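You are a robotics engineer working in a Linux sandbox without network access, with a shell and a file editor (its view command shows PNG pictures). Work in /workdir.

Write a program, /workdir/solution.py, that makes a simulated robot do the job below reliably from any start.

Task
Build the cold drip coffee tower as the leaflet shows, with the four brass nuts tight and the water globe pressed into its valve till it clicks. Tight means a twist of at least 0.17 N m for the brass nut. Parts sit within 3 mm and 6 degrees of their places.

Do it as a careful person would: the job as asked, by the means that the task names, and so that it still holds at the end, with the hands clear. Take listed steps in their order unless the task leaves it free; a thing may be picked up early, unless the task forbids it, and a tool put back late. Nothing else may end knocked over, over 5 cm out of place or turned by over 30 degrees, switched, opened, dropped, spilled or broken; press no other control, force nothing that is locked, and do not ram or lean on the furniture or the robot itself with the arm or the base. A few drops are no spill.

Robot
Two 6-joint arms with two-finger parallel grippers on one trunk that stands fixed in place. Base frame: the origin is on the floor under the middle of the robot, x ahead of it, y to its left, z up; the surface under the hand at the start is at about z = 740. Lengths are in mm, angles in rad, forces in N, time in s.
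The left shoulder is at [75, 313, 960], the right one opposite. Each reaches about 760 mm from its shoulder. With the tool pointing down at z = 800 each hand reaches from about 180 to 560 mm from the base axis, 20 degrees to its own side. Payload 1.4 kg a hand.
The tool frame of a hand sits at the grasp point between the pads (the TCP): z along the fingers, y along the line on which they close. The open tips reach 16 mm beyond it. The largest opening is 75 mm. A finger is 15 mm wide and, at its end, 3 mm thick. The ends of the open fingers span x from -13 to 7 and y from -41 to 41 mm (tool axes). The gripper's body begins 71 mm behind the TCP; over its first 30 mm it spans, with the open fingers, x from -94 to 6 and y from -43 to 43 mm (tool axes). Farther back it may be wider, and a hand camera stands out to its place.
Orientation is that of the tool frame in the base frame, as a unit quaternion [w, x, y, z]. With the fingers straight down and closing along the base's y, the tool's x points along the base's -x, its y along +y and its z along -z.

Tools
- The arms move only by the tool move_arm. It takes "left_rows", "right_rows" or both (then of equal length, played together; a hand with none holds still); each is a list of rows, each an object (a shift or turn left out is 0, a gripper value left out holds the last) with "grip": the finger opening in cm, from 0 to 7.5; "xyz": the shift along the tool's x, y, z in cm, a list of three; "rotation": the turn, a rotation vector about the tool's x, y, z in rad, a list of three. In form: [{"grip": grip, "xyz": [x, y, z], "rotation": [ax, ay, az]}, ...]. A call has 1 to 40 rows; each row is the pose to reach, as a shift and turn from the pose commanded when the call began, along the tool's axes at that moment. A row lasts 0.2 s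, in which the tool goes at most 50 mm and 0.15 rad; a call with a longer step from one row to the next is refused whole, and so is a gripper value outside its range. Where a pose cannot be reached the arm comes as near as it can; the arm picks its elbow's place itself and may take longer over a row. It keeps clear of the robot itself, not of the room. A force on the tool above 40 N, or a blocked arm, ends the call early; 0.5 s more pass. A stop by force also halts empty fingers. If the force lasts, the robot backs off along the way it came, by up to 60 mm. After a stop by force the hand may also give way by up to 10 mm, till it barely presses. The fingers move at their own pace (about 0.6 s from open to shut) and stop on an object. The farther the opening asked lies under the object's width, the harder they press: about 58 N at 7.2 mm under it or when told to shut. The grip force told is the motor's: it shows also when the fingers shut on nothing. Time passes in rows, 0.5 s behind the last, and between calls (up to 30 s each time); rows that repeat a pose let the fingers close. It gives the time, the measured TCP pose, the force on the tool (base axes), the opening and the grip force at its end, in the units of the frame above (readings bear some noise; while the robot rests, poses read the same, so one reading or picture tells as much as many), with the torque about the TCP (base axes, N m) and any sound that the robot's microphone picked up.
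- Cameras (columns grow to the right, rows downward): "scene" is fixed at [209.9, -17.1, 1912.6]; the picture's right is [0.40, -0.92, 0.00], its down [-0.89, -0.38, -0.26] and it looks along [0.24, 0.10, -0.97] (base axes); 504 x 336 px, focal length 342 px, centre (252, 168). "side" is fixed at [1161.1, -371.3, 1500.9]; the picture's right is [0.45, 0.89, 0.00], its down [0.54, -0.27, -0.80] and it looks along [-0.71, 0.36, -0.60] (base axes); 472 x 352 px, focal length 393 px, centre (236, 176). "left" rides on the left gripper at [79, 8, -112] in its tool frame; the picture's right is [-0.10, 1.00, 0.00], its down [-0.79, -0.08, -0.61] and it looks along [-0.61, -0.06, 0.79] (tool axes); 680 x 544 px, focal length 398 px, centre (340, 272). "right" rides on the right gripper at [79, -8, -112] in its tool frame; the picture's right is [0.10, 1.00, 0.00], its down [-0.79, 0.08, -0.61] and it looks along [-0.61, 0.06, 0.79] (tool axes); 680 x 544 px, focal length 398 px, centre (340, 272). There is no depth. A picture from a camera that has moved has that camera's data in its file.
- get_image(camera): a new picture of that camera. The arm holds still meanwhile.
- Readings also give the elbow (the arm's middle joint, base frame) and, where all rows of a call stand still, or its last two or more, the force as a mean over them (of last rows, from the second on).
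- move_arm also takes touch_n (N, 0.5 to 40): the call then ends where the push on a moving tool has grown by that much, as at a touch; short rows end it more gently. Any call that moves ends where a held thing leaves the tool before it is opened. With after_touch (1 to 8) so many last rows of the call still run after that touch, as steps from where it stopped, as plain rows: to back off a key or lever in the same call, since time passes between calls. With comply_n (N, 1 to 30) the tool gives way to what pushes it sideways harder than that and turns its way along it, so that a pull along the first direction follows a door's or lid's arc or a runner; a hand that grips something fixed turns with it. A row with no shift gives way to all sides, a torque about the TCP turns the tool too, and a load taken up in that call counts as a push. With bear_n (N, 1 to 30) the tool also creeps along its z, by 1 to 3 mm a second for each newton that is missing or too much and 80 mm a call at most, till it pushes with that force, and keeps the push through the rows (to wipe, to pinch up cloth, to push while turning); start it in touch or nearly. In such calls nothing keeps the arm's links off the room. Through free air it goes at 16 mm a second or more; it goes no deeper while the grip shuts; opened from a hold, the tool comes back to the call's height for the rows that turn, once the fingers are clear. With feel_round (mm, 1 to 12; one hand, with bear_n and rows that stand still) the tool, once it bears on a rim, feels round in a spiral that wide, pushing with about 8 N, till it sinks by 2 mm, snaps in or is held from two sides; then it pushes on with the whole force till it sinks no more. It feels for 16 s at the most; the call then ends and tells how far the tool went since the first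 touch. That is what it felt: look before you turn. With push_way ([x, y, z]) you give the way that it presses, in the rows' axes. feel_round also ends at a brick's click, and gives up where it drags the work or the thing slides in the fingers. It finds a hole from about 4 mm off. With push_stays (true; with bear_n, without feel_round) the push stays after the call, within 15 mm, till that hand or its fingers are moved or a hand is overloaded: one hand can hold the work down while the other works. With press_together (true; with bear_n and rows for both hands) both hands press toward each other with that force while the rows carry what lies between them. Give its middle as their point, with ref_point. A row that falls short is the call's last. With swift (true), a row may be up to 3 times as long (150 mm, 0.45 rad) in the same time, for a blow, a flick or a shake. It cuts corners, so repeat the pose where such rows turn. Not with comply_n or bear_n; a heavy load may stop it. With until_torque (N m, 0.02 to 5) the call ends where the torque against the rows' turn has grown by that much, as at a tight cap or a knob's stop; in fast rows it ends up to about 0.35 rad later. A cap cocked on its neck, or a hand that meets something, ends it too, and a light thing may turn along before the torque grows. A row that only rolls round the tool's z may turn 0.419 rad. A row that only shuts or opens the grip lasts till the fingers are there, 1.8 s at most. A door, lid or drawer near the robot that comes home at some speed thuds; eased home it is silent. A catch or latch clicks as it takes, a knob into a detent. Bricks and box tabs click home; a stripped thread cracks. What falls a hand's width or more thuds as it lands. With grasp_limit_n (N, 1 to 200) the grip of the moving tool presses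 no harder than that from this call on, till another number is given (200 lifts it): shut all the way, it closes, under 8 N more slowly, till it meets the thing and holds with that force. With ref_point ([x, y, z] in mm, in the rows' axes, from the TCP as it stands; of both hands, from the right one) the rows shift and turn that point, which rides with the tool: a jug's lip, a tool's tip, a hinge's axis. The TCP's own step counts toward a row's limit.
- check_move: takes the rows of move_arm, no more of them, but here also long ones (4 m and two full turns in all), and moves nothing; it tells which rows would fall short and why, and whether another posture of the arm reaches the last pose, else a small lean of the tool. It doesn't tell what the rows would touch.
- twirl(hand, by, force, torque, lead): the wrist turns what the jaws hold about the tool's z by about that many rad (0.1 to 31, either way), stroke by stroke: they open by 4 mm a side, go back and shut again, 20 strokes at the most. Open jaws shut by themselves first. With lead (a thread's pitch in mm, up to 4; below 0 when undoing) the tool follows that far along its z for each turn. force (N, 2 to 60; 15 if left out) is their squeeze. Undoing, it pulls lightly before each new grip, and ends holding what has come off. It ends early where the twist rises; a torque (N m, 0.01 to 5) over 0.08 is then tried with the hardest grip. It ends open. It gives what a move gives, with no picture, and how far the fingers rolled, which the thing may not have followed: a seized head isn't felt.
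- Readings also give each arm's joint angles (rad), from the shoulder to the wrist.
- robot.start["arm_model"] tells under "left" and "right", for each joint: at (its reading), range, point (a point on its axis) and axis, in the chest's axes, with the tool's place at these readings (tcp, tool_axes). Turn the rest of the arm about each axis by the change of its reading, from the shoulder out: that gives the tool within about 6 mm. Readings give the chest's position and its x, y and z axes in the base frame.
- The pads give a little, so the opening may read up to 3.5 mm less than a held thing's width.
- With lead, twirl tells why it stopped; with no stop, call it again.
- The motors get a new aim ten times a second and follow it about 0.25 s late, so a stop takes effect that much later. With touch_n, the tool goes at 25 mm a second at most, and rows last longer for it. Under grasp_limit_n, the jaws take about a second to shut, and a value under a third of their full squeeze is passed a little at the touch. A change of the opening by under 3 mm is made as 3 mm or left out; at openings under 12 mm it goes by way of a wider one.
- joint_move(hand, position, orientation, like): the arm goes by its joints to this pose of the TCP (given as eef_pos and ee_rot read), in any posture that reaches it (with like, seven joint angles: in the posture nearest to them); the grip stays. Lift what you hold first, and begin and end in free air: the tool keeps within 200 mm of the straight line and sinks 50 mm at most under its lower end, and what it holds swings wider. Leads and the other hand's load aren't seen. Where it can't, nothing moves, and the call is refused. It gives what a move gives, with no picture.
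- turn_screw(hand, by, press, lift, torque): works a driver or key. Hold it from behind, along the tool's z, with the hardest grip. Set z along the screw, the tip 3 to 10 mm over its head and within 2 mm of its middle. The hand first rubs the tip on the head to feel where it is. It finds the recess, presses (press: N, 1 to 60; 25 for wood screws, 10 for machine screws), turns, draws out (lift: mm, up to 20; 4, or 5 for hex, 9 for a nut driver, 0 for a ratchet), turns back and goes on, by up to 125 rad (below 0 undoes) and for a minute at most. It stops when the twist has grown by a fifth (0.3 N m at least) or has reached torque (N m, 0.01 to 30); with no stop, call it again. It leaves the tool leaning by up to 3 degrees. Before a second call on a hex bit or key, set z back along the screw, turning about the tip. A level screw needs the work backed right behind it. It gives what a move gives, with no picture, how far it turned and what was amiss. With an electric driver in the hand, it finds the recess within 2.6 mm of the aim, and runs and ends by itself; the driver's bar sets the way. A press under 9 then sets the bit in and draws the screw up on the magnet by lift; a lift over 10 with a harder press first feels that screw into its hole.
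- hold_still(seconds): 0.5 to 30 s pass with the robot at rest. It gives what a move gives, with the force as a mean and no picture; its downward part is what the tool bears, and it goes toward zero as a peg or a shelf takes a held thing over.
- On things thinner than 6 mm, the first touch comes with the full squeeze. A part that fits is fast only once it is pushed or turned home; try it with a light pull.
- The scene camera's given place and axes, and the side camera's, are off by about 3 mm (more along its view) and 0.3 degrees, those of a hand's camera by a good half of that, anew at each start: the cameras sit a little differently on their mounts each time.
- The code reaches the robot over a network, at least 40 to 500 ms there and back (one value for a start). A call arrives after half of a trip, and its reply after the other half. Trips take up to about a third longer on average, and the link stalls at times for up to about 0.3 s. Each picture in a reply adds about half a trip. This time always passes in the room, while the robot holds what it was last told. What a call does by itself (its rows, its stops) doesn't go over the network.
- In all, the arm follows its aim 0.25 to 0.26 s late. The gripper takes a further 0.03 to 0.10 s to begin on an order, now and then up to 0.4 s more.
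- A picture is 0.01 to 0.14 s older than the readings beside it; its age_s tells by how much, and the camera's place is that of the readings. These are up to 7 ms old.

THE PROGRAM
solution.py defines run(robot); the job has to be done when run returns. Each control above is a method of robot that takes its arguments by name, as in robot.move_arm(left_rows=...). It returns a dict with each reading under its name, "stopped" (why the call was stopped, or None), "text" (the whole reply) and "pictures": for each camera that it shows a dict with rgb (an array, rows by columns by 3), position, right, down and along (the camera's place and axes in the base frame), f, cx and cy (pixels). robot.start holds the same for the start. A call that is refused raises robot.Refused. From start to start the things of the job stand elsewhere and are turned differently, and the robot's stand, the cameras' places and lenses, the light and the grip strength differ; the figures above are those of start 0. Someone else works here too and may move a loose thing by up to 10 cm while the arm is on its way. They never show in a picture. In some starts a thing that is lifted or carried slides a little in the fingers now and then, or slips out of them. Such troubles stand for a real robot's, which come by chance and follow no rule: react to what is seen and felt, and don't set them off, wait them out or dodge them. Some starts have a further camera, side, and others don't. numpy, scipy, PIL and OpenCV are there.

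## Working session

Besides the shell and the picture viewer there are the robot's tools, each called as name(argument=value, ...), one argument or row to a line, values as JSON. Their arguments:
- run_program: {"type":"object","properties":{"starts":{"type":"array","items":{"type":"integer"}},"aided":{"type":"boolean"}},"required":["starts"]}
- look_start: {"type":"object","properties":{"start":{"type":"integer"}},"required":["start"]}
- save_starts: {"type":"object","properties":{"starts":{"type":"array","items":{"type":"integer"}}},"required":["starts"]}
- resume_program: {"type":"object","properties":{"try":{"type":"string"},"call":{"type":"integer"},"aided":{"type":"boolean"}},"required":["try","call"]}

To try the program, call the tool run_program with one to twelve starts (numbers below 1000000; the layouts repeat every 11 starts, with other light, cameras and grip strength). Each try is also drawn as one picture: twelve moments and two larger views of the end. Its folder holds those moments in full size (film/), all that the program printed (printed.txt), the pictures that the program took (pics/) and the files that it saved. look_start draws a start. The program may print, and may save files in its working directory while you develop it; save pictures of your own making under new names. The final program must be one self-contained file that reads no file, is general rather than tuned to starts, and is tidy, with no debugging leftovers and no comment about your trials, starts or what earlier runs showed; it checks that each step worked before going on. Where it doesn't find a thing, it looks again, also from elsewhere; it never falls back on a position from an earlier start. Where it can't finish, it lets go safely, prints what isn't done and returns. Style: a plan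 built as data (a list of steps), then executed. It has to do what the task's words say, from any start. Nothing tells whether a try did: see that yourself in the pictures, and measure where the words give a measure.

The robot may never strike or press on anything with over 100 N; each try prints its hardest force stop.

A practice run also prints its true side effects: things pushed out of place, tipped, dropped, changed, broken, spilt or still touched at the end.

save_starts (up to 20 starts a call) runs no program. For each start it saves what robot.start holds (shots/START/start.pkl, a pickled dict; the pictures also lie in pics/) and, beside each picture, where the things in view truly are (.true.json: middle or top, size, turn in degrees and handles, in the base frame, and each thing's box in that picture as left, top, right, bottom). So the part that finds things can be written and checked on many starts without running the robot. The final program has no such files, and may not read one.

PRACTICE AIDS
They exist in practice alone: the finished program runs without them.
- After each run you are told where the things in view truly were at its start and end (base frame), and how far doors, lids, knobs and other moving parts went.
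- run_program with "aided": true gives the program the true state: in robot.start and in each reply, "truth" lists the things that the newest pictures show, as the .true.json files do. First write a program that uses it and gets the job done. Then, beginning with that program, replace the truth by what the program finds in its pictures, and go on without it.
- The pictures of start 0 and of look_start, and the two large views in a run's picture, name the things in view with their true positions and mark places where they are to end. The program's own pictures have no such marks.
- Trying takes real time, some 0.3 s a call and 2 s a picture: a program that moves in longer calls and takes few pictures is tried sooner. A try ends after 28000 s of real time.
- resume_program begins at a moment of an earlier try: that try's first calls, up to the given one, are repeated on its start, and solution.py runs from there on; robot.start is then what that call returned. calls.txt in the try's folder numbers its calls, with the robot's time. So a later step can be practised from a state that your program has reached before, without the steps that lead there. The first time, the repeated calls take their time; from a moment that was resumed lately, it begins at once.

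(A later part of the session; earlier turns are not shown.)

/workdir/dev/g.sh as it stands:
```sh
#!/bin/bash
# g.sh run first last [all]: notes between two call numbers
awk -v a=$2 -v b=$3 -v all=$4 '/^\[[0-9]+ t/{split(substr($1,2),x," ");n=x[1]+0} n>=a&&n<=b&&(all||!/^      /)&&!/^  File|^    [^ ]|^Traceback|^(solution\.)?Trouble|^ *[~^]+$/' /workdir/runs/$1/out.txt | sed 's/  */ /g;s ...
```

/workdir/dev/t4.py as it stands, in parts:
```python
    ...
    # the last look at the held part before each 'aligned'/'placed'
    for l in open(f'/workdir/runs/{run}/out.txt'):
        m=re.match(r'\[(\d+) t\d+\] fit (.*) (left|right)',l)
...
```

run_program(
  starts=[24,25,26,27,28,29,30,31,32,33,34,35],
  aided=true,
)

```text
start 24: the program ran to its end; ended at 1873 s after 853 calls; force stops 1, the hardest at 40 N; side effects: none; picture: runs/026_start24/film.png
truly, at the start (base frame, mm): stone tower base middle [572.0, 33.0, 754.0], turned -72.0 degrees; amber carafe middle [452.0, -136.0, 785.0], turned -64.0 degrees; dark pillar middle [368.0, 349.0, 825.0], turned -96.0 degrees; pale pillar middle [418.0, 343.0, 825.0], turned -96.0 degrees; dark pillar middle [363.0, 299.0, 825.0], turned -96.0 degrees; pale pillar middle [412.0, 294.0, 825.0], turned -96.0 degrees; dark pillar middle [357.0, 250.0, 825.0], turned -96.0 degrees; pale pillar middle [407.0, 244.0, 825.0], turned -96.0 degrees; dark pillar middle [351.0, 200.0, 825.0], turned -96.0 degrees; pale pillar middle [401.0, 194.0, 825.0], turned -96.0 degrees; tower shelf middle [551.0, 217.0, 746.0], turned 3.0 degrees; tower shelf middle [578.0, 390.0, 746.0], turned 7.0 degrees; glass grounds cup middle [591.0, -188.0, 796.0], turned -82.0 degrees; white filter disc middle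 [450.0, -243.0, 778.0], turned -66.0 degrees; brass drip valve middle [602.0, -269.0, 777.0], turned -82.0 degrees; globe lid middle [485.0, -367.0, 756.0], turned -74.0 degrees
truly, at the end (base frame, mm): stone tower base middle [430.0, 1.0, 754.0], turned -61.0 degrees; pale pillar middle [418.0, 343.0, 825.0], turned -96.0 degrees; dark pillar middle [435.0, 84.0, 829.0], turned -151.0 degrees; pale pillar middle [412.0, 294.0, 825.0], turned -96.0 degrees; pale pillar middle [407.0, 244.0, 825.0], turned -96.0 degrees; dark pillar middle [504.0, -38.0, 829.0], turned -151.0 degrees; pale pillar middle [401.0, 194.0, 825.0], turned -96.0 degrees; tower shelf middle [551.0, 217.0, 746.0], turned 3.0 degrees; tower shelf middle [430.0, 1.0, 889.0], turned -61.0 degrees; glass grounds cup middle [430.0, 1.0, 911.0], turned -46.0 degrees; white filter disc middle [437.0, -138.0, 755.0], turned 149.0 degrees; brass drip valve middle [602.0, -269.0, 777.0], turned -82.0 degrees; globe lid middle [485.0, -367.0, 756.0], turned -74.0 degrees; brass nut middle [461.0, -149.0, 748.0], turned -85.0 degrees; brass nut middle [432.0, 441.0, 748.0], turned -50.0 degrees; brass nut middle [370.0, -237.0, 748.0], turned -141.0 degrees
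calls 853 clock 1873.2 real 2987

start 25: the program ran to its end; ended at 2366 s after 1019 calls; force stops 0; side effects: none; picture: runs/026_start25/film.png
truly, at the start (base frame, mm): stone tower base middle [563.0, 30.0, 754.0], turned -116.0 degrees; amber carafe middle [432.0, -150.0, 785.0], turned -93.0 degrees; dark pillar middle [362.0, 344.0, 825.0], turned -80.0 degrees; pale pillar middle [411.0, 352.0, 825.0], turned -80.0 degrees; dark pillar middle [370.0, 294.0, 825.0], turned -80.0 degrees; pale pillar middle [420.0, 303.0, 825.0], turned -80.0 degrees; dark pillar middle [379.0, 245.0, 825.0], turned -80.0 degrees; pale pillar middle [428.0, 253.0, 825.0], turned -80.0 degrees; dark pillar middle [387.0, 196.0, 825.0], turned -80.0 degrees; pale pillar middle [436.0, 204.0, 825.0], turned -80.0 degrees; tower shelf middle [605.0, 223.0, 746.0], turned 1.0 degrees; tower shelf middle [625.0, 371.0, 746.0], turned 4.0 degrees; glass grounds cup middle [541.0, -195.0, 796.0], turned -84.0 degrees; white filter disc middle [445.0, -264.0, 778.0], turned -100.0 degrees; brass drip valve middle [549.0, -276.0, 777.0], turned -84.0 degrees; globe lid middle [445.0, -361.0, 756.0], turned -84.0 degrees
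truly, at the end (base frame, mm): stone tower base middle [424.0, -5.0, 754.0], turned -47.0 degrees; amber carafe middle [423.0, -4.0, 808.0], turned -65.0 degrees; dark pillar middle [438.0, -86.0, 829.0], turned -139.0 degrees; pale pillar middle [438.0, -86.0, 961.0], turned -141.0 degrees; dark pillar middle [343.0, 16.0, 829.0], turned -139.0 degrees; pale pillar middle [343.0, 16.0, 961.0], turned -141.0 degrees; dark pillar middle [409.0, 77.0, 829.0], turned -139.0 degrees; pale pillar middle [504.0, -25.0, 961.0], turned -141.0 degrees; dark pillar middle [504.0, -25.0, 829.0], turned -139.0 degrees; pale pillar middle [409.0, 77.0, 961.0], turned -141.0 degrees; tower shelf middle [424.0, -5.0, 1011.0], turned -47.0 degrees; tower shelf middle [424.0, -5.0, 889.0], turned -47.0 degrees; glass grounds cup middle [423.0, -5.0, 911.0], turned -47.0 degrees; white filter disc middle [423.0, -5.0, 936.0], turned -60.0 degrees; brass drip valve middle [425.0, -6.0, 1014.0], turned -47.0 degrees; globe lid middle [423.0, -5.0, 1135.0], turned -27.0 degrees
calls 1019 clock 2366.3 real 7540

start 26: the program ran to its end; ended at 2662 s after 1053 calls; force stops 0; side effects: none; picture: runs/026_start26/film.png
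truly, at the start (base frame, mm): stone tower base middle [522.0, 19.0, 754.0], turned -106.0 degrees; amber carafe middle [388.0, -139.0, 785.0], turned -95.0 degrees; dark pillar middle [397.0, 405.0, 825.0], turned -96.0 degrees; pale pillar middle [447.0, 400.0, 825.0], turned -96.0 degrees; dark pillar middle [392.0, 355.0, 825.0], turned -96.0 degrees; pale pillar middle [442.0, 350.0, 825.0], turned -96.0 degrees; dark pillar middle [387.0, 305.0, 825.0], turned -96.0 degrees; pale pillar middle [437.0, 300.0, 825.0], turned -96.0 degrees; dark pillar middle [382.0, 255.0, 825.0], turned -96.0 degrees; pale pillar middle [432.0, 251.0, 825.0], turned -96.0 degrees; tower shelf middle [598.0, 202.0, 746.0], turned 0.0 degrees; tower shelf middle [589.0, 396.0, 746.0], turned -2.0 degrees; glass grounds cup middle [545.0, -156.0, 796.0], turned -91.0 degrees; white filter disc middle [393.0, -250.0, 778.0], turned -81.0 degrees; brass drip valve middle [544.0, -238.0, 777.0], turned -91.0 degrees; globe lid middle [407.0, -337.0, 756.0], turned -69.0 degrees
truly, at the end (base frame, mm): stone tower base middle [430.0, 1.0, 754.0], turned -48.0 degrees; amber carafe middle [429.0, 1.0, 808.0], turned -86.0 degrees; dark pillar middle [349.0, 23.0, 829.0], turned -140.0 degrees; pale pillar middle [349.0, 23.0, 961.0], turned -142.0 degrees; dark pillar middle [416.0, 83.0, 829.0], turned -140.0 degrees; pale pillar middle [416.0, 83.0, 961.0], turned -142.0 degrees; dark pillar middle [510.0, -21.0, 829.0], turned -139.0 degrees; pale pillar middle [510.0, -21.0, 961.0], turned -142.0 degrees; tower shelf middle [430.0, 1.0, 889.0], turned -48.0 degrees; tower shelf middle [430.0, 1.0, 1011.0], turned -48.0 degrees; glass grounds cup middle [429.0, 1.0, 911.0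], turned -59.0 degrees; white filter disc middle [429.0, 1.0, 936.0], turned -39.0 degrees; brass drip valve middle [599.0, -186.0, 759.0], turned -120.0 degrees; globe lid middle [407.0, -337.0, 756.0], turned -69.0 degrees; brass nut middle [510.0, -21.0, 1025.0], turned -117.0 degrees; brass nut middle [443.0, -81.0, 1025.0], turned -141.0 degrees
calls 1053 clock 2662.2 real 7189

start 27: the program ran to its end; ended at 2280 s after 919 calls; force stops 0; side effects: none; picture: runs/026_start27/film.png
truly, at the start (base frame, mm): stone tower base middle [506.0, 78.0, 754.0], turned -107.0 degrees; amber carafe middle [513.0, -141.0, 785.0], turned -94.0 degrees; dark pillar middle [372.0, 389.0, 825.0], turned -97.0 degrees; pale pillar middle [422.0, 383.0, 825.0], turned -97.0 degrees; dark pillar middle [366.0, 339.0, 825.0], turned -97.0 degrees; pale pillar middle [416.0, 334.0, 825.0], turned -97.0 degrees; dark pillar middle [360.0, 290.0, 825.0], turned -97.0 degrees; pale pillar middle [410.0, 284.0, 825.0], turned -97.0 degrees; dark pillar middle [355.0, 240.0, 825.0], turned -97.0 degrees; pale pillar middle [404.0, 234.0, 825.0], turned -97.0 degrees; tower shelf middle [565.0, 262.0, 746.0], turned 3.0 degrees; tower shelf middle [600.0, 415.0, 746.0], turned -1.0 degrees; glass grounds cup middle [689.0, -29.0, 796.0], turned -90.0 degrees; white filter disc middle [396.0, -144.0, 778.0], turned -123.0 degrees; brass drip valve middle [689.0, -111.0, 777.0], turned -90.0 degrees; globe lid middle [504.0, -276.0, 756.0], turned -83.0 degrees
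truly, at the end (base frame, mm): stone tower base middle [421.0, -3.0, 754.0], turned -58.0 degrees; amber carafe middle [421.0, -3.0, 808.0], turned -75.0 degrees; dark pillar middle [420.0, -86.0, 829.0], turned -150.0 degrees; pale pillar middle [346.0, 33.0, 961.0], turned -152.0 degrees; dark pillar middle [346.0, 33.0, 829.0], turned -150.0 degrees; pale pillar middle [420.0, -86.0, 961.0], turned -152.0 degrees; dark pillar middle [422.0, 81.0, 829.0], turned -150.0 degrees; pale pillar middle [422.0, 81.0, 961.0], turned -152.0 degrees; dark pillar middle [497.0, -38.0, 829.0], turned -150.0 degrees; pale pillar middle [497.0, -38.0, 961.0], turned -152.0 degrees; tower shelf middle [421.0, -3.0, 1011.0], turned -58.0 degrees; tower shelf middle [421.0, -3.0, 889.0], turned -58.0 degrees; glass grounds cup middle [421.0, -2.0, 911.0], turned -73.0 degrees; white filter disc middle [421.0, -2.0, 936.0], turned -109.0 degrees; brass drip valve middle [423.0, -4.0, 1014.0], turned -58.0 degrees; globe lid middle [421.0, -3.0, 1135.0], turned -37.0 degrees
calls 919 clock 2279.7 real 6953

start 28: the program ran to its end; ended at 718 s after 307 calls; force stops 0; side effects: none; picture: runs/026_start28/film.png
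truly, at the start (base frame, mm): stone tower base middle [494.0, 19.0, 754.0], turned -83.0 degrees; amber carafe middle [404.0, -143.0, 785.0], turned -79.0 degrees; dark pillar middle [331.0, 345.0, 825.0], turned -86.0 degrees; pale pillar middle [380.0, 348.0, 825.0], turned -86.0 degrees; dark pillar middle [334.0, 295.0, 825.0], turned -86.0 degrees; pale pillar middle [384.0, 298.0, 825.0], turned -86.0 degrees; dark pillar middle [338.0, 245.0, 825.0], turned -86.0 degrees; pale pillar middle [388.0, 249.0, 825.0], turned -86.0 degrees; dark pillar middle [342.0, 195.0, 825.0], turned -86.0 degrees; pale pillar middle [392.0, 199.0, 825.0], turned -86.0 degrees; tower shelf middle [562.0, 205.0, 746.0], turned 6.0 degrees; tower shelf middle [522.0, 362.0, 746.0], turned -5.0 degrees; glass grounds cup middle [600.0, -169.0, 796.0], turned -60.0 degrees; white filter disc middle [480.0, -245.0, 778.0], turned -89.0 degrees; brass drip valve middle [640.0, -240.0, 777.0], turned -60.0 degrees; globe lid middle [488.0, -374.0, 756.0], turned -122.0 degrees
truly, at the end (base frame, mm): stone tower base middle [421.0, 10.0, 754.0], turned -44.0 degrees; amber carafe middle [421.0, 9.0, 808.0], turned -63.0 degrees; dark pillar middle [330.0, 344.0, 825.0], turned -85.0 degrees; pale pillar middle [380.0, 348.0, 825.0], turned -86.0 degrees; dark pillar middle [334.0, 295.0, 825.0], turned -86.0 degrees; pale pillar middle [384.0, 298.0, 825.0], turned -86.0 degrees; dark pillar middle [502.0, -7.0, 829.0], turned -134.0 degrees; pale pillar middle [388.0, 249.0, 825.0], turned -86.0 degrees; dark pillar middle [402.0, 91.0, 829.0], turned -134.0 degrees; pale pillar middle [392.0, 199.0, 825.0], turned -86.0 degrees; tower shelf middle [562.0, 205.0, 746.0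], turned 6.0 degrees; tower shelf middle [522.0, 362.0, 746.0], turned -5.0 degrees; glass grounds cup middle [600.0, -169.0, 796.0], turned -60.0 degrees; white filter disc middle [480.0, -245.0, 778.0], turned -89.0 degrees; brass drip valve middle [640.0, -240.0, 777.0], turned -60.0 degrees; globe lid middle [488.0, -374.0, 756.0], turned -122.0 degrees
calls 307 clock 718.0 real 1268

start 29: the program ran to its end; ended at 2299 s after 993 calls; force stops 0; side effects: none; picture: runs/026_start29/film.png
truly, at the start (base frame, mm): stone tower base middle [505.0, 37.0, 754.0], turned -79.0 degrees; amber carafe middle [449.0, -140.0, 785.0], turned -93.0 degrees; dark pillar middle [345.0, 347.0, 825.0], turned -89.0 degrees; pale pillar middle [395.0, 348.0, 825.0], turned -89.0 degrees; dark pillar middle [346.0, 297.0, 825.0], turned -89.0 degrees; pale pillar middle [396.0, 298.0, 825.0], turned -89.0 degrees; dark pillar middle [347.0, 247.0, 825.0], turned -89.0 degrees; pale pillar middle [397.0, 248.0, 825.0], turned -89.0 degrees; dark pillar middle [348.0, 197.0, 825.0], turned -89.0 degrees; pale pillar middle [398.0, 198.0, 825.0], turned -89.0 degrees; tower shelf middle [573.0, 222.0, 746.0], turned -5.0 degrees; tower shelf middle [564.0, 381.0, 746.0], turned -3.0 degrees; glass grounds cup middle [651.0, -120.0, 796.0], turned -98.0 degrees; white filter disc middle [525.0, -236.0, 778.0], turned -129.0 degrees; brass drip valve middle [640.0, -201.0, 777.0], turned -98.0 degrees; globe lid middle [462.0, -371.0, 756.0], turned -66.0 degrees
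truly, at the end (base frame, mm): stone tower base middle [431.0, 5.0, 754.0], turned -65.0 degrees; amber carafe middle [432.0, 5.0, 808.0], turned -78.0 degrees; dark pillar middle [360.0, 49.0, 829.0], turned -157.0 degrees; pale pillar middle [419.0, -78.0, 961.0], turned -159.0 degrees; dark pillar middle [419.0, -78.0, 829.0], turned -157.0 degrees; pale pillar middle [442.0, 87.0, 961.0], turned -159.0 degrees; dark pillar middle [442.0, 87.0, 829.0], turned -157.0 degrees; pale pillar middle [360.0, 49.0, 961.0], turned -159.0 degrees; dark pillar middle [501.0, -40.0, 829.0], turned -157.0 degrees; pale pillar middle [501.0, -40.0, 961.0], turned -159.0 degrees; tower shelf middle [431.0, 5.0, 1011.0], turned -65.0 degrees; tower shelf middle [431.0, 4.0, 889.0], turned -65.0 degrees; glass grounds cup middle [430.0, 5.0, 911.0], turned -80.0 degrees; white filter disc middle [430.0, 4.0, 936.0], turned -105.0 degrees; brass drip valve middle [432.0, 3.0, 1014.0], turned -65.0 degrees; globe lid middle [432.0, 4.0, 1135.0], turned -12.0 degrees
calls 993 clock 2298.9 real 7034

start 30: the program ran to its end; ended at 2727 s after 1046 calls; force stops 0; side effects: none; picture: runs/026_start30/film.png
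truly, at the start (base frame, mm): stone tower base middle [676.0, 12.0, 754.0], turned -65.0 degrees; amber carafe middle [520.0, -128.0, 785.0], turned -85.0 degrees; dark pillar middle [433.0, 353.0, 825.0], turned -79.0 degrees; pale pillar middle [482.0, 363.0, 825.0], turned -79.0 degrees; dark pillar middle [443.0, 304.0, 825.0], turned -79.0 degrees; pale pillar middle [492.0, 313.0, 825.0], turned -79.0 degrees; dark pillar middle [452.0, 255.0, 825.0], turned -79.0 degrees; pale pillar middle [501.0, 264.0, 825.0], turned -79.0 degrees; dark pillar middle [462.0, 206.0, 825.0], turned -79.0 degrees; pale pillar middle [511.0, 215.0, 825.0], turned -79.0 degrees; tower shelf middle [637.0, 224.0, 746.0], turned -2.0 degrees; tower shelf middle [689.0, 403.0, 746.0], turned -1.0 degrees; glass grounds cup middle [730.0, -162.0, 796.0], turned -63.0 degrees; white filter disc middle [446.0, -232.0, 778.0], turned -116.0 degrees; brass drip valve middle [768.0, -235.0, 777.0], turned -63.0 degrees; globe lid middle [473.0, -327.0, 756.0], turned -84.0 degrees
truly, at the end (base frame, mm): stone tower base middle [454.0, 17.0, 754.0], turned -79.0 degrees; amber carafe middle [453.0, 17.0, 808.0], turned -61.0 degrees; dark pillar middle [422.0, -60.0, 829.0], turned -171.0 degrees; pale pillar middle [422.0, -60.0, 961.0], turned -173.0 degrees; dark pillar middle [396.0, 77.0, 829.0], turned -81.0 degrees; pale pillar middle [396.0, 77.0, 961.0], turned -82.0 degrees; dark pillar middle [511.0, -44.0, 829.0], turned -171.0 degrees; pale pillar middle [511.0, -44.0, 961.0], turned -173.0 degrees; dark pillar middle [485.0, 94.0, 829.0], turned -81.0 degrees; pale pillar middle [485.0, 94.0, 961.0], turned -83.0 degrees; tower shelf middle [454.0, 17.0, 1011.0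], turned -79.0 degrees; tower shelf middle [454.0, 17.0, 889.0], turned -79.0 degrees; glass grounds cup middle [454.0, 17.0, 911.0], turned -19.0 degrees; white filter disc middle [453.0, 17.0, 936.0], turned -89.0 degrees; brass drip valve middle [454.0, 15.0, 1014.0], turned -79.0 degrees; globe lid middle [454.0, 16.0, 1135.0], turned -44.0 degrees
calls 1046 clock 2726.8 real 8613

start 31: the program ran to its end; ended at 2263 s after 1005 calls; force stops 1, the hardest at 40 N; side effects: none; picture: runs/026_start31/film.png
truly, at the start (base frame, mm): stone tower base middle [568.0, 28.0, 754.0], turned -109.0 degrees; amber carafe middle [519.0, -220.0, 785.0], turned -60.0 degrees; dark pillar middle [343.0, 332.0, 825.0], turned -72.0 degrees; pale pillar middle [390.0, 347.0, 825.0], turned -72.0 degrees; dark pillar middle [358.0, 284.0, 825.0], turned -72.0 degrees; pale pillar middle [405.0, 299.0, 825.0], turned -72.0 degrees; dark pillar middle [373.0, 236.0, 825.0], turned -72.0 degrees; pale pillar middle [420.0, 251.0, 825.0], turned -72.0 degrees; dark pillar middle [388.0, 189.0, 825.0], turned -72.0 degrees; pale pillar middle [435.0, 204.0, 825.0], turned -72.0 degrees; tower shelf middle [577.0, 221.0, 746.0], turned 8.0 degrees; tower shelf middle [578.0, 408.0, 746.0], turned -11.0 degrees; glass grounds cup middle [663.0, -157.0, 796.0], turned -97.0 degrees; white filter disc middle [412.0, -224.0, 778.0], turned -121.0 degrees; brass drip valve middle [654.0, -238.0, 777.0], turned -97.0 degrees; globe lid middle [421.0, -345.0, 756.0], turned -97.0 degrees
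truly, at the end (base frame, mm): stone tower base middle [424.0, -11.0, 754.0], turned -65.0 degrees; amber carafe middle [423.0, -11.0, 808.0], turned -34.0 degrees; dark pillar middle [412.0, -94.0, 829.0], turned -157.0 degrees; pale pillar middle [353.0, 33.0, 961.0], turned -159.0 degrees; dark pillar middle [353.0, 33.0, 829.0], turned -157.0 degrees; pale pillar middle [435.0, 71.0, 961.0], turned -159.0 degrees; dark pillar middle [435.0, 71.0, 829.0], turned -157.0 degrees; pale pillar middle [412.0, -94.0, 961.0], turned -159.0 degrees; dark pillar middle [494.0, -56.0, 829.0], turned -67.0 degrees; pale pillar middle [494.0, -56.0, 961.0], turned -69.0 degrees; tower shelf middle [424.0, -11.0, 1011.0], turned -65.0 degrees; tower shelf middle [424.0, -11.0, 889.0], turned -65.0 degrees; glass grounds cup middle [423.0, -11.0, 911.0], turned -65.0 degrees; brass drip valve middle [425.0, -13.0, 1014.0], turned -63.0 degrees; globe lid middle [424.0, -12.0, 1135.0], turned -43.0 degrees; brass nut middle [412.0, -94.0, 1025.0], turned -100.0 degrees
calls 1005 clock 2263.0 real 6956

start 32: the program ran to its end; ended at 827 s after 342 calls; force stops 0; side effects: tower cup is still touched; picture: runs/026_start32/film.png
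truly, at the start (base frame, mm): stone tower base middle [570.0, 10.0, 754.0], turned -106.0 degrees; amber carafe middle [403.0, -146.0, 785.0], turned -81.0 degrees; dark pillar middle [393.0, 384.0, 825.0], turned -112.0 degrees; pale pillar middle [439.0, 365.0, 825.0], turned -112.0 degrees; dark pillar middle [374.0, 337.0, 825.0], turned -112.0 degrees; pale pillar middle [421.0, 319.0, 825.0], turned -112.0 degrees; dark pillar middle [355.0, 291.0, 825.0], turned -112.0 degrees; pale pillar middle [402.0, 272.0, 825.0], turned -112.0 degrees; dark pillar middle [337.0, 245.0, 825.0], turned -112.0 degrees; pale pillar middle [383.0, 226.0, 825.0], turned -112.0 degrees; tower shelf middle [626.0, 206.0, 746.0], turned 4.0 degrees; tower shelf middle [596.0, 390.0, 746.0], turned -10.0 degrees; glass grounds cup middle [603.0, -176.0, 796.0], turned -78.0 degrees; white filter disc middle [393.0, -252.0, 778.0], turned -90.0 degrees; brass drip valve middle [620.0, -256.0, 777.0], turned -78.0 degrees; globe lid middle [496.0, -246.0, 756.0], turned -78.0 degrees
truly, at the end (base frame, mm): stone tower base middle [435.0, -5.0, 754.0], turned -42.0 degrees; amber carafe middle [434.0, -6.0, 808.0], turned -68.0 degrees; dark pillar middle [353.0, 9.0, 829.0], turned -132.0 degrees; pale pillar middle [439.0, 365.0, 825.0], turned -112.0 degrees; dark pillar middle [414.0, 75.0, 829.0], turned -132.0 degrees; pale pillar middle [420.0, 318.0, 825.0], turned -112.0 degrees; dark pillar middle [456.0, -86.0, 829.0], turned -132.0 degrees; pale pillar middle [402.0, 272.0, 825.0], turned -112.0 degrees; dark pillar middle [517.0, -19.0, 829.0], turned -132.0 degrees; pale pillar middle [383.0, 226.0, 825.0], turned -112.0 degrees; tower shelf middle [435.0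, -5.0, 889.0], turned -42.0 degrees; tower shelf middle [596.0, 390.0, 746.0], turned -10.0 degrees; glass grounds cup middle [440.0, -6.0, 935.0], turned -56.0 degrees; white filter disc middle [393.0, -252.0, 778.0], turned -90.0 degrees; brass drip valve middle [620.0, -256.0, 777.0], turned -78.0 degrees; globe lid middle [496.0, -246.0, 756.0], turned -78.0 degrees
TypeError("can't multiply sequence by non-int of type 'numpy.bool'")
calls 342 clock 825.9 real 1463

start 33: the program ran to its end; ended at 2238 s after 952 calls; force stops 0; side effects: none; picture: runs/026_start33/film.png
truly, at the start (base frame, mm): stone tower base middle [507.0, 21.0, 754.0], turned -82.0 degrees; amber carafe middle [440.0, -147.0, 785.0], turned -102.0 degrees; dark pillar middle [390.0, 399.0, 825.0], turned -94.0 degrees; pale pillar middle [440.0, 396.0, 825.0], turned -94.0 degrees; dark pillar middle [386.0, 349.0, 825.0], turned -94.0 degrees; pale pillar middle [436.0, 346.0, 825.0], turned -94.0 degrees; dark pillar middle [383.0, 300.0, 825.0], turned -94.0 degrees; pale pillar middle [433.0, 296.0, 825.0], turned -94.0 degrees; dark pillar middle [379.0, 250.0, 825.0], turned -94.0 degrees; pale pillar middle [429.0, 246.0, 825.0], turned -94.0 degrees; tower shelf middle [635.0, 226.0, 746.0], turned -2.0 degrees; tower shelf middle [584.0, 385.0, 746.0], turned -7.0 degrees; glass grounds cup middle [659.0, -15.0, 796.0], turned -68.0 degrees; white filter disc middle [544.0, -144.0, 778.0], turned -71.0 degrees; brass drip valve middle [691.0, -90.0, 777.0], turned -68.0 degrees; globe lid middle [520.0, -346.0, 756.0], turned -79.0 degrees
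truly, at the end (base frame, mm): stone tower base middle [429.0, 10.0, 754.0], turned -42.0 degrees; amber carafe middle [429.0, 10.0, 808.0], turned -86.0 degrees; dark pillar middle [347.0, 23.0, 829.0], turned -134.0 degrees; pale pillar middle [347.0, 23.0, 961.0], turned -136.0 degrees; dark pillar middle [451.0, -70.0, 829.0], turned -134.0 degrees; pale pillar middle [451.0, -70.0, 961.0], turned -136.0 degrees; dark pillar middle [511.0, -3.0, 829.0], turned -134.0 degrees; pale pillar middle [511.0, -3.0, 961.0], turned -136.0 degrees; dark pillar middle [407.0, 90.0, 829.0], turned -134.0 degrees; pale pillar middle [407.0, 90.0, 961.0], turned -136.0 degrees; tower shelf middle [429.0, 10.0, 889.0], turned -42.0 degrees; tower shelf middle [429.0, 10.0, 1011.0], turned -42.0 degrees; glass grounds cup middle [429.0, 10.0, 911.0], turned -57.0 degrees; white filter disc middle [430.0, 9.0, 936.0], turned -52.0 degrees; brass drip valve middle [430.0, 8.0, 1014.0], turned -41.0 degrees; globe lid middle [429.0, 10.0, 1135.0], turned -45.0 degrees
calls 952 clock 2237.5 real 6879

start 34: the program ran to its end; ended at 2757 s after 1092 calls; force stops 0; side effects: none; picture: runs/026_start34/film.png
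truly, at the start (base frame, mm): stone tower base middle [494.0, 31.0, 754.0], turned -87.0 degrees; amber carafe middle [507.0, -214.0, 785.0], turned -91.0 degrees; dark pillar middle [373.0, 373.0, 825.0], turned -91.0 degrees; pale pillar middle [423.0, 373.0, 825.0], turned -91.0 degrees; dark pillar middle [372.0, 323.0, 825.0], turned -91.0 degrees; pale pillar middle [422.0, 323.0, 825.0], turned -91.0 degrees; dark pillar middle [372.0, 273.0, 825.0], turned -91.0 degrees; pale pillar middle [422.0, 273.0, 825.0], turned -91.0 degrees; dark pillar middle [371.0, 223.0, 825.0], turned -91.0 degrees; pale pillar middle [421.0, 223.0, 825.0], turned -91.0 degrees; tower shelf middle [558.0, 213.0, 746.0], turned -5.0 degrees; tower shelf middle [567.0, 371.0, 746.0], turned -5.0 degrees; glass grounds cup middle [657.0, -65.0, 796.0], turned -77.0 degrees; white filter disc middle [420.0, -253.0, 778.0], turned -67.0 degrees; brass drip valve middle [675.0, -145.0, 777.0], turned -77.0 degrees; globe lid middle [382.0, -338.0, 756.0], turned -112.0 degrees
truly, at the end (base frame, mm): stone tower base middle [431.0, -14.0, 754.0], turned -64.0 degrees; amber carafe middle [431.0, -14.0, 808.0], turned -65.0 degrees; dark pillar middle [360.0, 29.0, 829.0], turned -156.0 degrees; pale pillar middle [360.0, 29.0, 961.0], turned -158.0 degrees; dark pillar middle [440.0, 68.0, 829.0], turned -156.0 degrees; pale pillar middle [440.0, 68.0, 961.0], turned -158.0 degrees; dark pillar middle [502.0, -57.0, 829.0], turned -155.0 degrees; pale pillar middle [502.0, -57.0, 961.0], turned -157.0 degrees; tower shelf middle [431.0, -14.0, 1011.0], turned -64.0 degrees; tower shelf middle [431.0, -14.0, 889.0], turned -64.0 degrees; brass drip valve middle [432.0,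 -16.0, 1014.0], turned -64.0 degrees; globe lid middle [431.0, -15.0, 1135.0], turned -40.0 degrees; brass nut middle [360.0, 29.0, 1025.0], turned 113.0 degrees; brass nut middle [440.0, 68.0, 1025.0], turned -53.0 degrees; brass nut middle [502.0, -57.0, 1025.0], turned -134.0 degrees; brass nut middle [421.0, -97.0, 1025.0], turned -142.0 degrees
calls 1092 clock 2756.9 real 8184

start 35: the program ran to its end; ended at 882 s after 408 calls; force stops 0; side effects: none; picture: runs/026_start35/film.png
truly, at the start (base frame, mm): stone tower base middle [572.0, 33.0, 754.0], turned -72.0 degrees; amber carafe middle [452.0, -136.0, 785.0], turned -64.0 degrees; dark pillar middle [368.0, 349.0, 825.0], turned -96.0 degrees; pale pillar middle [418.0, 343.0, 825.0], turned -96.0 degrees; dark pillar middle [363.0, 299.0, 825.0], turned -96.0 degrees; pale pillar middle [412.0, 294.0, 825.0], turned -96.0 degrees; dark pillar middle [357.0, 250.0, 825.0], turned -96.0 degrees; pale pillar middle [407.0, 244.0, 825.0], turned -96.0 degrees; dark pillar middle [351.0, 200.0, 825.0], turned -96.0 degrees; pale pillar middle [401.0, 194.0, 825.0], turned -96.0 degrees; tower shelf middle [551.0, 217.0, 746.0], turned 3.0 degrees; tower shelf middle [578.0, 390.0, 746.0], turned 7.0 degrees; glass grounds cup middle [591.0, -188.0, 796.0], turned -82.0 degrees; white filter disc middle [450.0, -243.0, 778.0], turned -66.0 degrees; brass drip valve middle [602.0, -269.0, 777.0], turned -82.0 degrees; globe lid middle [485.0, -367.0, 756.0], turned -74.0 degrees
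truly, at the end (base frame, mm): stone tower base middle [379.0, 35.0, 754.0], turned -55.0 degrees; amber carafe middle [378.0, 36.0, 808.0], turned -43.0 degrees; dark pillar middle [367.0, 349.0, 825.0], turned -96.0 degrees; pale pillar middle [418.0, 343.0, 825.0], turned -96.0 degrees; dark pillar middle [383.0, -48.0, 829.0], turned -144.0 degrees; pale pillar middle [412.0, 294.0, 825.0], turned -96.0 degrees; dark pillar middle [375.0, 118.0, 829.0], turned -145.0 degrees; pale pillar middle [407.0, 244.0, 825.0], turned -96.0 degrees; dark pillar middle [456.0, 4.0, 829.0], turned -144.0 degrees; pale pillar middle [401.0, 194.0, 825.0], turned -96.0 degrees; tower shelf middle [551.0, 217.0, 746.0], turned 3.0 degrees; tower shelf middle [578.0, 390.0, 746.0], turned 7.0 degrees; glass grounds cup middle [591.0, -188.0, 796.0], turned -82.0 degrees; white filter disc middle [450.0, -243.0, 778.0], turned -66.0 degrees; brass drip valve middle [602.0, -269.0, 777.0], turned -82.0 degrees; globe lid middle [485.0, -367.0, 756.0], turned -74.0 degrees
calls 408 clock 881.8 real 1578
```

```bash
cd /workdir/dev; cat > mis.sh <<'E'
#!/bin/bash
for d in ../runs/$1_start*; do echo "== ${d##*start}: $(grep -E '^[a-z].*: ' $d/out.txt | uniq -c | tr '\n' ';' | sed 's/  */ /g' | cut -c1-420)"; done
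E
chmod +x mis.sh; ./mis.sh 026; grep -E "SLID" ../runs/026_start*/out.txt | sed 's/np.float64//g; s/\(0\.[0-9][0-9]\)[0-9]*/\1/g; s/..\/runs\/026_//; s/\/out.txt//; s/  */ /g' | cut -c1-140 | head -60
```

```text
== 24:  1 filter: the filter slipped from the fingers; 7 filter: the filter is nowhere to be seen;
== 25: 
== 26:  1 nut 1: the nut slipped from the fingers; 1 valve: the valve slipped from the fingers; 7 valve: the valve is nowhere to be seen;
== 27: 
== 28:  8 dark pillar 2: no clear way for the left arm;
== 29: 
== 30: 
== 31: 
== 32: 
== 33: 
== 34:  1 dark pillar 3: the dark pillar does not go home; 1 lower shelf: the shelf slipped from the fingers; 1 nut 2: the nut does not go home; 1 nut 3: the nut slipped from the fingers; 1 nut 4: the nut is not where it should be;
== 35:  1 carafe: the base is not where it should be; 8 dark pillar 4: no clear way for the left arm;
start24:[210 t479] SLID carafe [(0.51), (0.69)] 1.33 [ 0.14 -0.37 1.16] [ 0.82 0.87 -0.02] 45.1
start25:[971 t2258] SLID globe [(0.50), (0.45)] 1.16 [0.77 1.46 1.38] [-2.71 0.9 -0.1 ] 50.8
start26:[518 t1208] SLID nut [(0.53), (0.72)] 1.4 [-0.66 -0.82 -0.07] [-0.05 -0.31 0. ] 22.3
start27:[369 t832] SLID filter [(0.80), (0.50)] 1.43 [ 0.21 -0.54 1.5 ] [0.55 0.73 0.02] 12.5
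start27:[747 t1854] SLID nut [(0.50), (0.36)] 1.03 [-2.03 -1.73 0.57] [ 0.28 -0.6 0.01] 22.4
start28:[297 t683] SLID dark pillar [(0.63), (0.63)] 1.44 [-0.5 0.28 0.6 ] [-0.49 -0.87 -0.39] 19.1
start30:[252 t616] SLID dark pillar [(0.69), (0.52)] 1.37 [-0.56 -0.26 1.55] [-0.06 0.39 -0.26] 18.9
start30:[449 t1088] SLID filter [(0.74), (0.62)] 1.47 [ 0.33 -0.26 0.48] [-0.5 1.03 0.01] 12.7
start30:[878 t2255] SLID nut [(0.45), (0.40)] 1.02 [ 1.67 -2.36 0.83] [-0.35 -0.15 -0.04] 22.4
start30:[959 t2503] SLID valve [(0.69), (0.63)] 1.45 [ 0.22 -0.31 -0.24] [ 0.29 1.3 -0. ] 45.4
start31:[428 t848] SLID filter [(0.71), (0.45)] 1.29 [-0.03 -0.91 1.18] [-0.31 1.59 0.02] 12.6
start32:[253 t608] SLID dark pillar [(0.44), (0.39)] 1.39 [ -0.43 0.43 -11.91] [-0.6 -0.9 0.2] 19.2
start33:[348 t731] SLID filter [(0.77), (0.53)] 1.49 [-1.2 -0.15 2.86] [ 1.05 0.73 -0. ] 12.5
start33:[524 t1106] SLID nut [(0.52), (0.53)] 1.16 [-1.96 -1.19 1.79] [ 0.57 -0.22 -0. ] 22.4
start34:[287 t658] SLID dark pillar [(0.53), (0.37)] 1.42 [ 0.56 0.49 -1.69] [-0.32 -0.36 0.35] 19.1
start34:[398 t918] SLID cup [(0.72), (0.41)] 1.27 [0.25 0.65 0.86] [-0.82 -1.51 0. ] 52.7
start34:[483 t1109] SLID pale pillar [(0.57), (0.54)] 1.57 [ 1.87 -0.05 -6.74] [-0.16 -1.79 -0.09] 18.9
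start34:[668 t1605] SLID nut [(0.63), (0.19)] 1.06 [ 0.09 -2.32 4.41] [0.24 0.87 0.06] 22.7
start34:[674 t1616] SLID nut [(0.66), (0.43)] 1.37 [ 0.15 -1.3 2.7 ] [-0.22 -0.09 0. ] 22.7
start34:[694 t1652] SLID nut [(0.63), (0.23)] 1.32 [-0.57 2.4 -1.63] [-1.28 -0.17 -0. ] 22.7
start34:[916 t2289] SLID nut [(0.54), (0.50)] 1.23 [-1.86 -0.83 -0.24] [ 0.49 -1.11 -0. ] 22.7
start34:[1079 t2724] SLID lid [(0.59), (0.56)] 1.27 [ 0.03 -0.38 0. ] [-0.88 -1.54 -0.03] 14.7
```

```bash
cd /workdir/dev; export OMP_NUM_THREADS=1 OPENBLAS_NUM_THREADS=1; grep -n "slipped" ../runs/026_start24/out.txt | head -2; ./g.sh 026_start24 0 2000 | grep -B14 -m1 "filter: the filter slipped"; echo; ./g.sh 026_start26 0 2000 | grep -B10 -A12 -m1 "valve: the valve slipped"; echo;  ./g.sh 026_start28 0 2000 | tail -32 | head -14;  echo;  ./g.sh 026_start35 0 2000 | grep -vE "gap|aligned|pick miss|closed|lifted" | head -50
```

```text
1045:filter: the filter slipped from the fingers
1056:    raise Trouble(f"the {part.name} slipped from the fingers")
[374 t862] fit cup right 0.0 37.0 [-0. -3.4 33.19]
[379 t874] pick miss [0.11 0.6 -0.73] [-0.15 0.16 -0.04]
[380 t876] closed 53.1 [-0.25 0.91 -1.14] [-0.15 0.11 -0.08]
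[381 t880] lifted 53.1 [0.8 -0.1 -3.4]
[392 t909] aligned [-1.25 0.96 -0.99]
[394 t915] gap [-0.29 1.26 2.58] 24 [1. 0.8 1.5]
[395 t918] gap [1.12 -0.08 3.35] 0 [-0.9 0.1 1.]
[396 t921] gap [-0.14 -0.59 0.09] end [-2. -1.1 -1.5]
[401 t926] placed cup [0.1 -0.45 -0.11] [-0.03 -0.03 0.07]
[402 t926] fit filter right 0.0 37.0 [-4.36 -1.17 73.99]
[407 t938] pick miss [-0.55 0.34 0.35] [-0.06 0.06 -0.08]
[408 t939] closed 12.6 [-0.57 -0.28 0.56] [0.01 0.14 -0.01]
[409 t944] lifted 12.6 [0.3 -0.4 -4.]
[410 t946] STOP right stopped in row 7 (right hand): the held thing left the tool; the commanded pose is now the measured one 0.0 [-0.1 0.1 0.6] thud
filter: the filter slipped from the fingers

[795 t2057] thread [-0.05 0.04 126.02]
[802 t2100] thread [-0.05 0.02 123.5]
[814 t2118] twists [0. 0.11 0.12 0.1 0.1 0.12 0.13 0.06 0.1 0.1] [-3.7 2. -0.6] 22.3
[819 t2140] thread [0.03 -0. 122.44]
[829 t2156] twists [0. 0.21 0.26 0.28 0.28 0.33 0.39 0.49] [4.7 -6.9 4.1] 22.2
[834 t2163] fit valve right 0.0 65.0 [6. -10.03 19.88]
[839 t2176] pick miss [-1.58 -0.11 0.61] [0.09 -0.28 -0.06]
[841 t2181] closed 45.1 [-0.44 -0.8 0.33] [0.08 -0.23 0.09]
[842 t2184] lifted 45.1 [-0.3 -0.9 -4.8]
[844 t2194] STOP right stopped in row 7 (right hand): the held thing left the tool; the commanded pose is now the measured one 0.0 [-0.2 0.4 0.6] None
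valve: the valve slipped from the fingers
<run_path>.Trouble: the valve slipped from the fingers
[848 t2194] MISHAP
[856 t2215] confirm valve [563.44 -176.01 737.] 0.0 [0.0, -0.0, -0.25]
valve: the valve is nowhere to be seen
<run_path>.Trouble: the valve is nowhere to be seen
[877 t2253] MISHAP
[885 t2274] confirm valve [563.44 -176.01 737.] 0.0 [0.0, -0.0, -0.25]
valve: the valve is nowhere to be seen
<run_path>.Trouble: the valve is nowhere to be seen
[906 t2321] MISHAP
[914 t2342] confirm valve [563.44 -176.01 737.] 0.0 [0.0, -0.0, -0.25]
valve: the valve is nowhere to be seen

<run_path>.Trouble: no clear way for the left arm
[239 t577] MISHAP
dark pillar 2: no clear way for the left arm
<run_path>.Trouble: no clear way for the left arm
[245 t583] MISHAP
dark pillar 2: no clear way for the left arm
<run_path>.Trouble: no clear way for the left arm
[251 t590] MISHAP
dark pillar 2: no clear way for the left arm
<run_path>.Trouble: no clear way for the left arm
[257 t597] MISHAP
dark pillar 2: no clear way for the left arm
<run_path>.Trouble: no clear way for the left arm
[263 t604] MISHAP

[22 t53] confirm filter [452.88 -247.67 777.94] 0.03 [1.5]
[30 t79] confirm base [573.36 27.27 751.79] 0.02 [1.54, 1.31]
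[33 t88] aside left [352. -100. 740.] 0.0 0 0
[33 t88] fit nut left 0.0 23.0 [-2.75 0.74 19.53]
[40 t109] put down
[56 t153] confirm nut [351.84 -101.94 748.26] 0.0 [1.48, 0.81, 0.42, 0.4]
[59 t170] aside right [362. -170. 740.] 0.0 0 0
[59 t170] fit nut right 0.0 23.0 [-2.01 -2.01 19.53]
[67 t191] put down
[80 t220] confirm nut [362.35 -170.04 748.26] 0.0 [1.6, 1.02, 0.81, 0.37]
[82 t224] aside right [372. -240. 740.] 0.0 0 0
[82 t224] fit nut right 0.0 23.0 [-2.01 -2.01 19.53]
[92 t252] put down
[107 t285] confirm nut [373.57 -239.37 748.23] 0.0 [1.48, 0.86, 0.82, 0.45]
[108 t285] drag left 1.08 44.0 [63.73 -56.3 33.48] [515. -4.88] -101.25
[116 t307] pinch 10.8 [-0.11 -0.52 1.97]
[118 t309] slip 5.93 11.1 [-0.04 -0.47 2.76] [565.59 21.05] -78.65
[120 t312] slip 7.57 10.8 [-0.12 -0.68 2.81] [559.02 18.2] -83.88
[122 t315] slip 9.03 10.8 [-0.15 -0.88 2.89] [551.71 15.49] -88.74
[124 t318] slip 10.28 10.8 [-0.47 -1.49 2.58] [544.85 12.94] -92.69
[126 t320] slip 10.86 10.8 [-0.27 -1.64 2.73] [533.45 8.44] -96.95
[128 t323] slip 10.48 11.1 [-0.23 -1.69 2.72] [518.92 2.16] -99.35
[130 t325] slip 10.08 11.1 [-0.2 -1.81 2.68] [512.29 -3.38] -99.33
[133 t329] base at [516.09 2.43 739.93] -99.29
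[136 t344] aside right [382. -310. 740.] 0.0 0 0
[136 t344] fit nut right 0.0 16.0 [-0.98 -0.98 19.79]
[143 t361] put down
[158 t393] confirm nut [381.37 -308.59 748.25] 0.0 [1.45, 0.95, 0.94, 0.92]
[159 t393] drag right 0.92 44.0 [-81.3 -51.27 33.48] [416.65 10.74] -52.1
[169 t419] pinch 0.0 [1.82 0.69 6.21]
[172 t422] base at [512.91 0.33 739.74] -99.45
[173 t422] drag right 0.93 44.0 [-81.3 -51.27 33.48] [416.12 9.29] -53.16
[181 t439] pinch 10.8 [0.35 -0.21 -0.56]
[183 t441] slip 4.99 11.1 [0.95 -0.01 0.03] [502.23 -1.71] -91.72
[185 t444] slip 5.55 10.8 [0.87 0.24 0.01] [493.83 -2.93] -84.62
[187 t447] slip 5.97 10.8 [0.88 0.53 0.09] [484.3 -3.24] -77.17
[189 t449] slip 6.35 10.8 [0.74 0.64 0.17] [472.79 -2.52] -69.79
[191 t452] slip 7.23 10.8 [0.44 0.65 0.36] [461.2 -1.47] -63.02
[193 t455] slip 7.8 10.8 [0.18 0.64 0.61] [448.33 -0.82] -57.85
[195 t458] slip 9.16 10.8 [-0.14 0.48 0.69] [433.85 1.01] -54.61
[196 t460] STOP right None 10.8 [10.2 0.9 3.8] None
[197 t460] slip 12.89 10.8 [-0.2 0.43 0.76] [433.28 1.05] -54.48
[198 t461] STOP right None 10.8 [10.8 0.7 1.2] None
[199 t461] slip 14.0 10.8 [-0.36 0.3 0.81] [433.26 0.93] -54.51
[200 t463] STOP right None 10.8 [11.2 1.7 1.4] None
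[201 t463] slip 14.0 10.8 [-0.38 0.32 0.81] [433.17 0.91] -54.49
[205 t468] base at [437.54 -2.67 740.01] -55.29
[206 t468] fit carafe right 0.0 23.0 [-2.47 -1.42 85.83]
carafe: the base is not where it should be
<run_path>.Trouble: the base is not where it should be
```

```bash
cd /workdir/dev; export OMP_NUM_THREADS=1 OPENBLAS_NUM_THREADS=1; grep -A14 -m1 "no clear way" ../runs/026_start28/out.txt | grep -vE '^ *[~^]+$' | cut -c1-150; ./g.sh 026_start28 215 235;  ./g.sh 026_start28 263 310 | tail -12; grep -A14 -m1 "no clear way" ../runs/026_start35/out.txt | grep -vE '^ *[~^]+$' | cut -c1-150; ./g.sh 026_start35 206 400 | grep -vE "gap|aligned|pick miss|closed" | head -30; ls ../runs/026_start28/state* ../runs/026_start35/state* | xargs -n1 basename | tr '\n' ' '
```

```text
dark pillar 2: no clear way for the left arm
Traceback (most recent call last):
  File "solution.py", line 1667, in place
    way.align()
  File "solution.py", line 1594, in align
    arm.travel(self.goal(min(headroom(part, placed(self.support, self.seat), inv(part.T)), self.kind.entry + 26)))
  File "solution.py", line 1078, in travel
    self.ride(way or self.route(goal, 6), **options)
  File "solution.py", line 1089, in ride
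    raise Trouble(f"no clear way for the {self.side} arm")
<run_path>.Trouble: no clear way for the left arm
[239 t577] MISHAP
[216 t533] gap [-0.11 -0.34 0.86] 8 [-0.1 0.4 0.2]
[217 t534] gap [-0.49 0.15 0.6] 0 [-0.3 0.4 2.6]
[218 t538] gap [-0.41 0.62 -0.01] end [-0.1 1.1 2.1]
[223 t544] placed dark pillar [-0.03 -0.11 0.67] [0.06 0.11 0.31]
[224 t544] fit dark pillar left 0.0 30.0 [-0. -3.23 92.6]
[229 t558] pick miss [2.1 -0.13 1.08] [-0.06 0.24 0.02]
[233 t568] closed 19.1 [-2.6 -0.33 -0.3] [-0.07 -0.4 0.01]
[234 t572] lifted 19.1 [0.5 -0.3 -2.5]
dark pillar 2: no clear way for the left arm
<run_path>.Trouble: no clear way for the left arm
<run_path>.Trouble: no clear way for the left arm
[281 t644] MISHAP
dark pillar 2: no clear way for the left arm
<run_path>.Trouble: no clear way for the left arm
[287 t651] MISHAP
[287 t651] put down
[297 t683] SLID dark pillar [np.float64(0.6327274465781179), np.float64(0.6324396284514997)] 1.44 [-0.5 0.28 0.6] [-0.49 -0.87 -0.39] 19.1
[297 t683] aligned [-1.75 -0.98 -0.05]
[300 t694] gap [-1. 0.02 0.18] 8 [-0.6 -0.2 1.3]
[301 t696] gap [-0.59 0.21 0.5] 0 [0.7 0.6 2.4]
[302 t699] gap [-2.03 -0. 0.55] end [-0.9 0. -0.1]
Not done: dark pillar 2, dark pillar 4, lower shelf, cup, filter, pale pillar 1, pale pillar 3, pale pillar 2, pale pillar 4, upper shelf, nut 1, nut 2, nut 3, nut 4, val
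dark pillar 4: no clear way for the left arm
Traceback (most recent call last):
  File "solution.py", line 1667, in place
    way.align()
  File "solution.py", line 1594, in align
    arm.travel(self.goal(min(headroom(part, placed(self.support, self.seat), inv(part.T)), self.kind.entry + 26)))
  File "solution.py", line 1078, in travel
    self.ride(way or self.route(goal, 6), **options)
  File "solution.py", line 1089, in ride
    raise Trouble(f"no clear way for the {self.side} arm")
<run_path>.Trouble: no clear way for the left arm
[351 t815] MISHAP
[206 t468] fit carafe right 0.0 23.0 [-2.47 -1.42 85.83]
[215 t488] lifted 45.4 [1.4 0. -3.5]
carafe: the base is not where it should be
<run_path>.Trouble: the base is not where it should be
[223 t501] MISHAP
[231 t530] confirm base [415. 25. 752.] 0.0 [-0.0, -0.25]
[234 t543] confirm base [378.07 29.51 751.9] 0.0 [1.55, 1.31]
[253 t587] placed carafe [-0.79 -0.17 0.2] [0.04 0.01 -0.12]
[254 t587] fit dark pillar left 0.0 30.0 [-0. -3.23 92.6]
[262 t610] lifted 19.2 [-1.3 1.6 -2.7]
[280 t652] placed dark pillar [0.15 0.18 0.33] [-0.16 0.09 0.14]
[281 t652] fit dark pillar left 0.0 23.0 [-0. -3.01 92.98]
[288 t669] lifted 19.2 [-0.4 0. -3.4]
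[307 t709] placed dark pillar [-0.23 0.67 0.22] [-0. -0.07 1.19]
[308 t709] fit dark pillar left 0.0 30.0 [-0. -3.23 92.6]
[318 t734] lifted 19.2 [1.2 -0.1 -3.]
[338 t790] placed dark pillar [-0.12 0.08 0.39] [-0.09 -0.03 0.08]
[339 t790] fit dark pillar left 0.0 23.0 [-0. -3.01 92.98]
[346 t807] lifted 19.2 [0.9 -1.1 -2.5]
dark pillar 4: no clear way for the left arm
<run_path>.Trouble: no clear way for the left arm
[351 t815] MISHAP
dark pillar 4: no clear way for the left arm
<run_path>.Trouble: no clear way for the left arm
[357 t818] MISHAP
dark pillar 4: no clear way for the left arm
<run_path>.Trouble: no clear way for the left arm
[363 t823] MISHAP
dark pillar 4: no clear way for the left arm
<run_path>.Trouble: no clear way for the left arm
state_130_base.pkl state_161_carafe.pkl state_194_dark_pillar_1.pkl state_223_dark_pillar_3.pkl state_235_mishap.pkl state_241_mishap.pkl state_247_mishap.pkl state_253_mishap.pkl state_259_mishap.pkl state_271_mishap.pkl state_277_mishap.pkl state_27_calibration.pkl state_283_mishap.pkl state_5_survey.pkl state_205_base.pkl state_219_mishap.pkl state_253_carafe.pkl state_280_dark_pillar_1.pkl state_307_dark_pillar_3.pkl state_30_calibration.pkl state_338_dark_pillar_2.pkl state_347_mishap.pkl state_353_mishap.pkl state_359_mishap.pkl state_365_mishap.pkl state_371_mishap.pkl state_377_mishap.pkl state_383_mishap.pkl state_389_mishap.pkl state_5_survey.pkl 
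```

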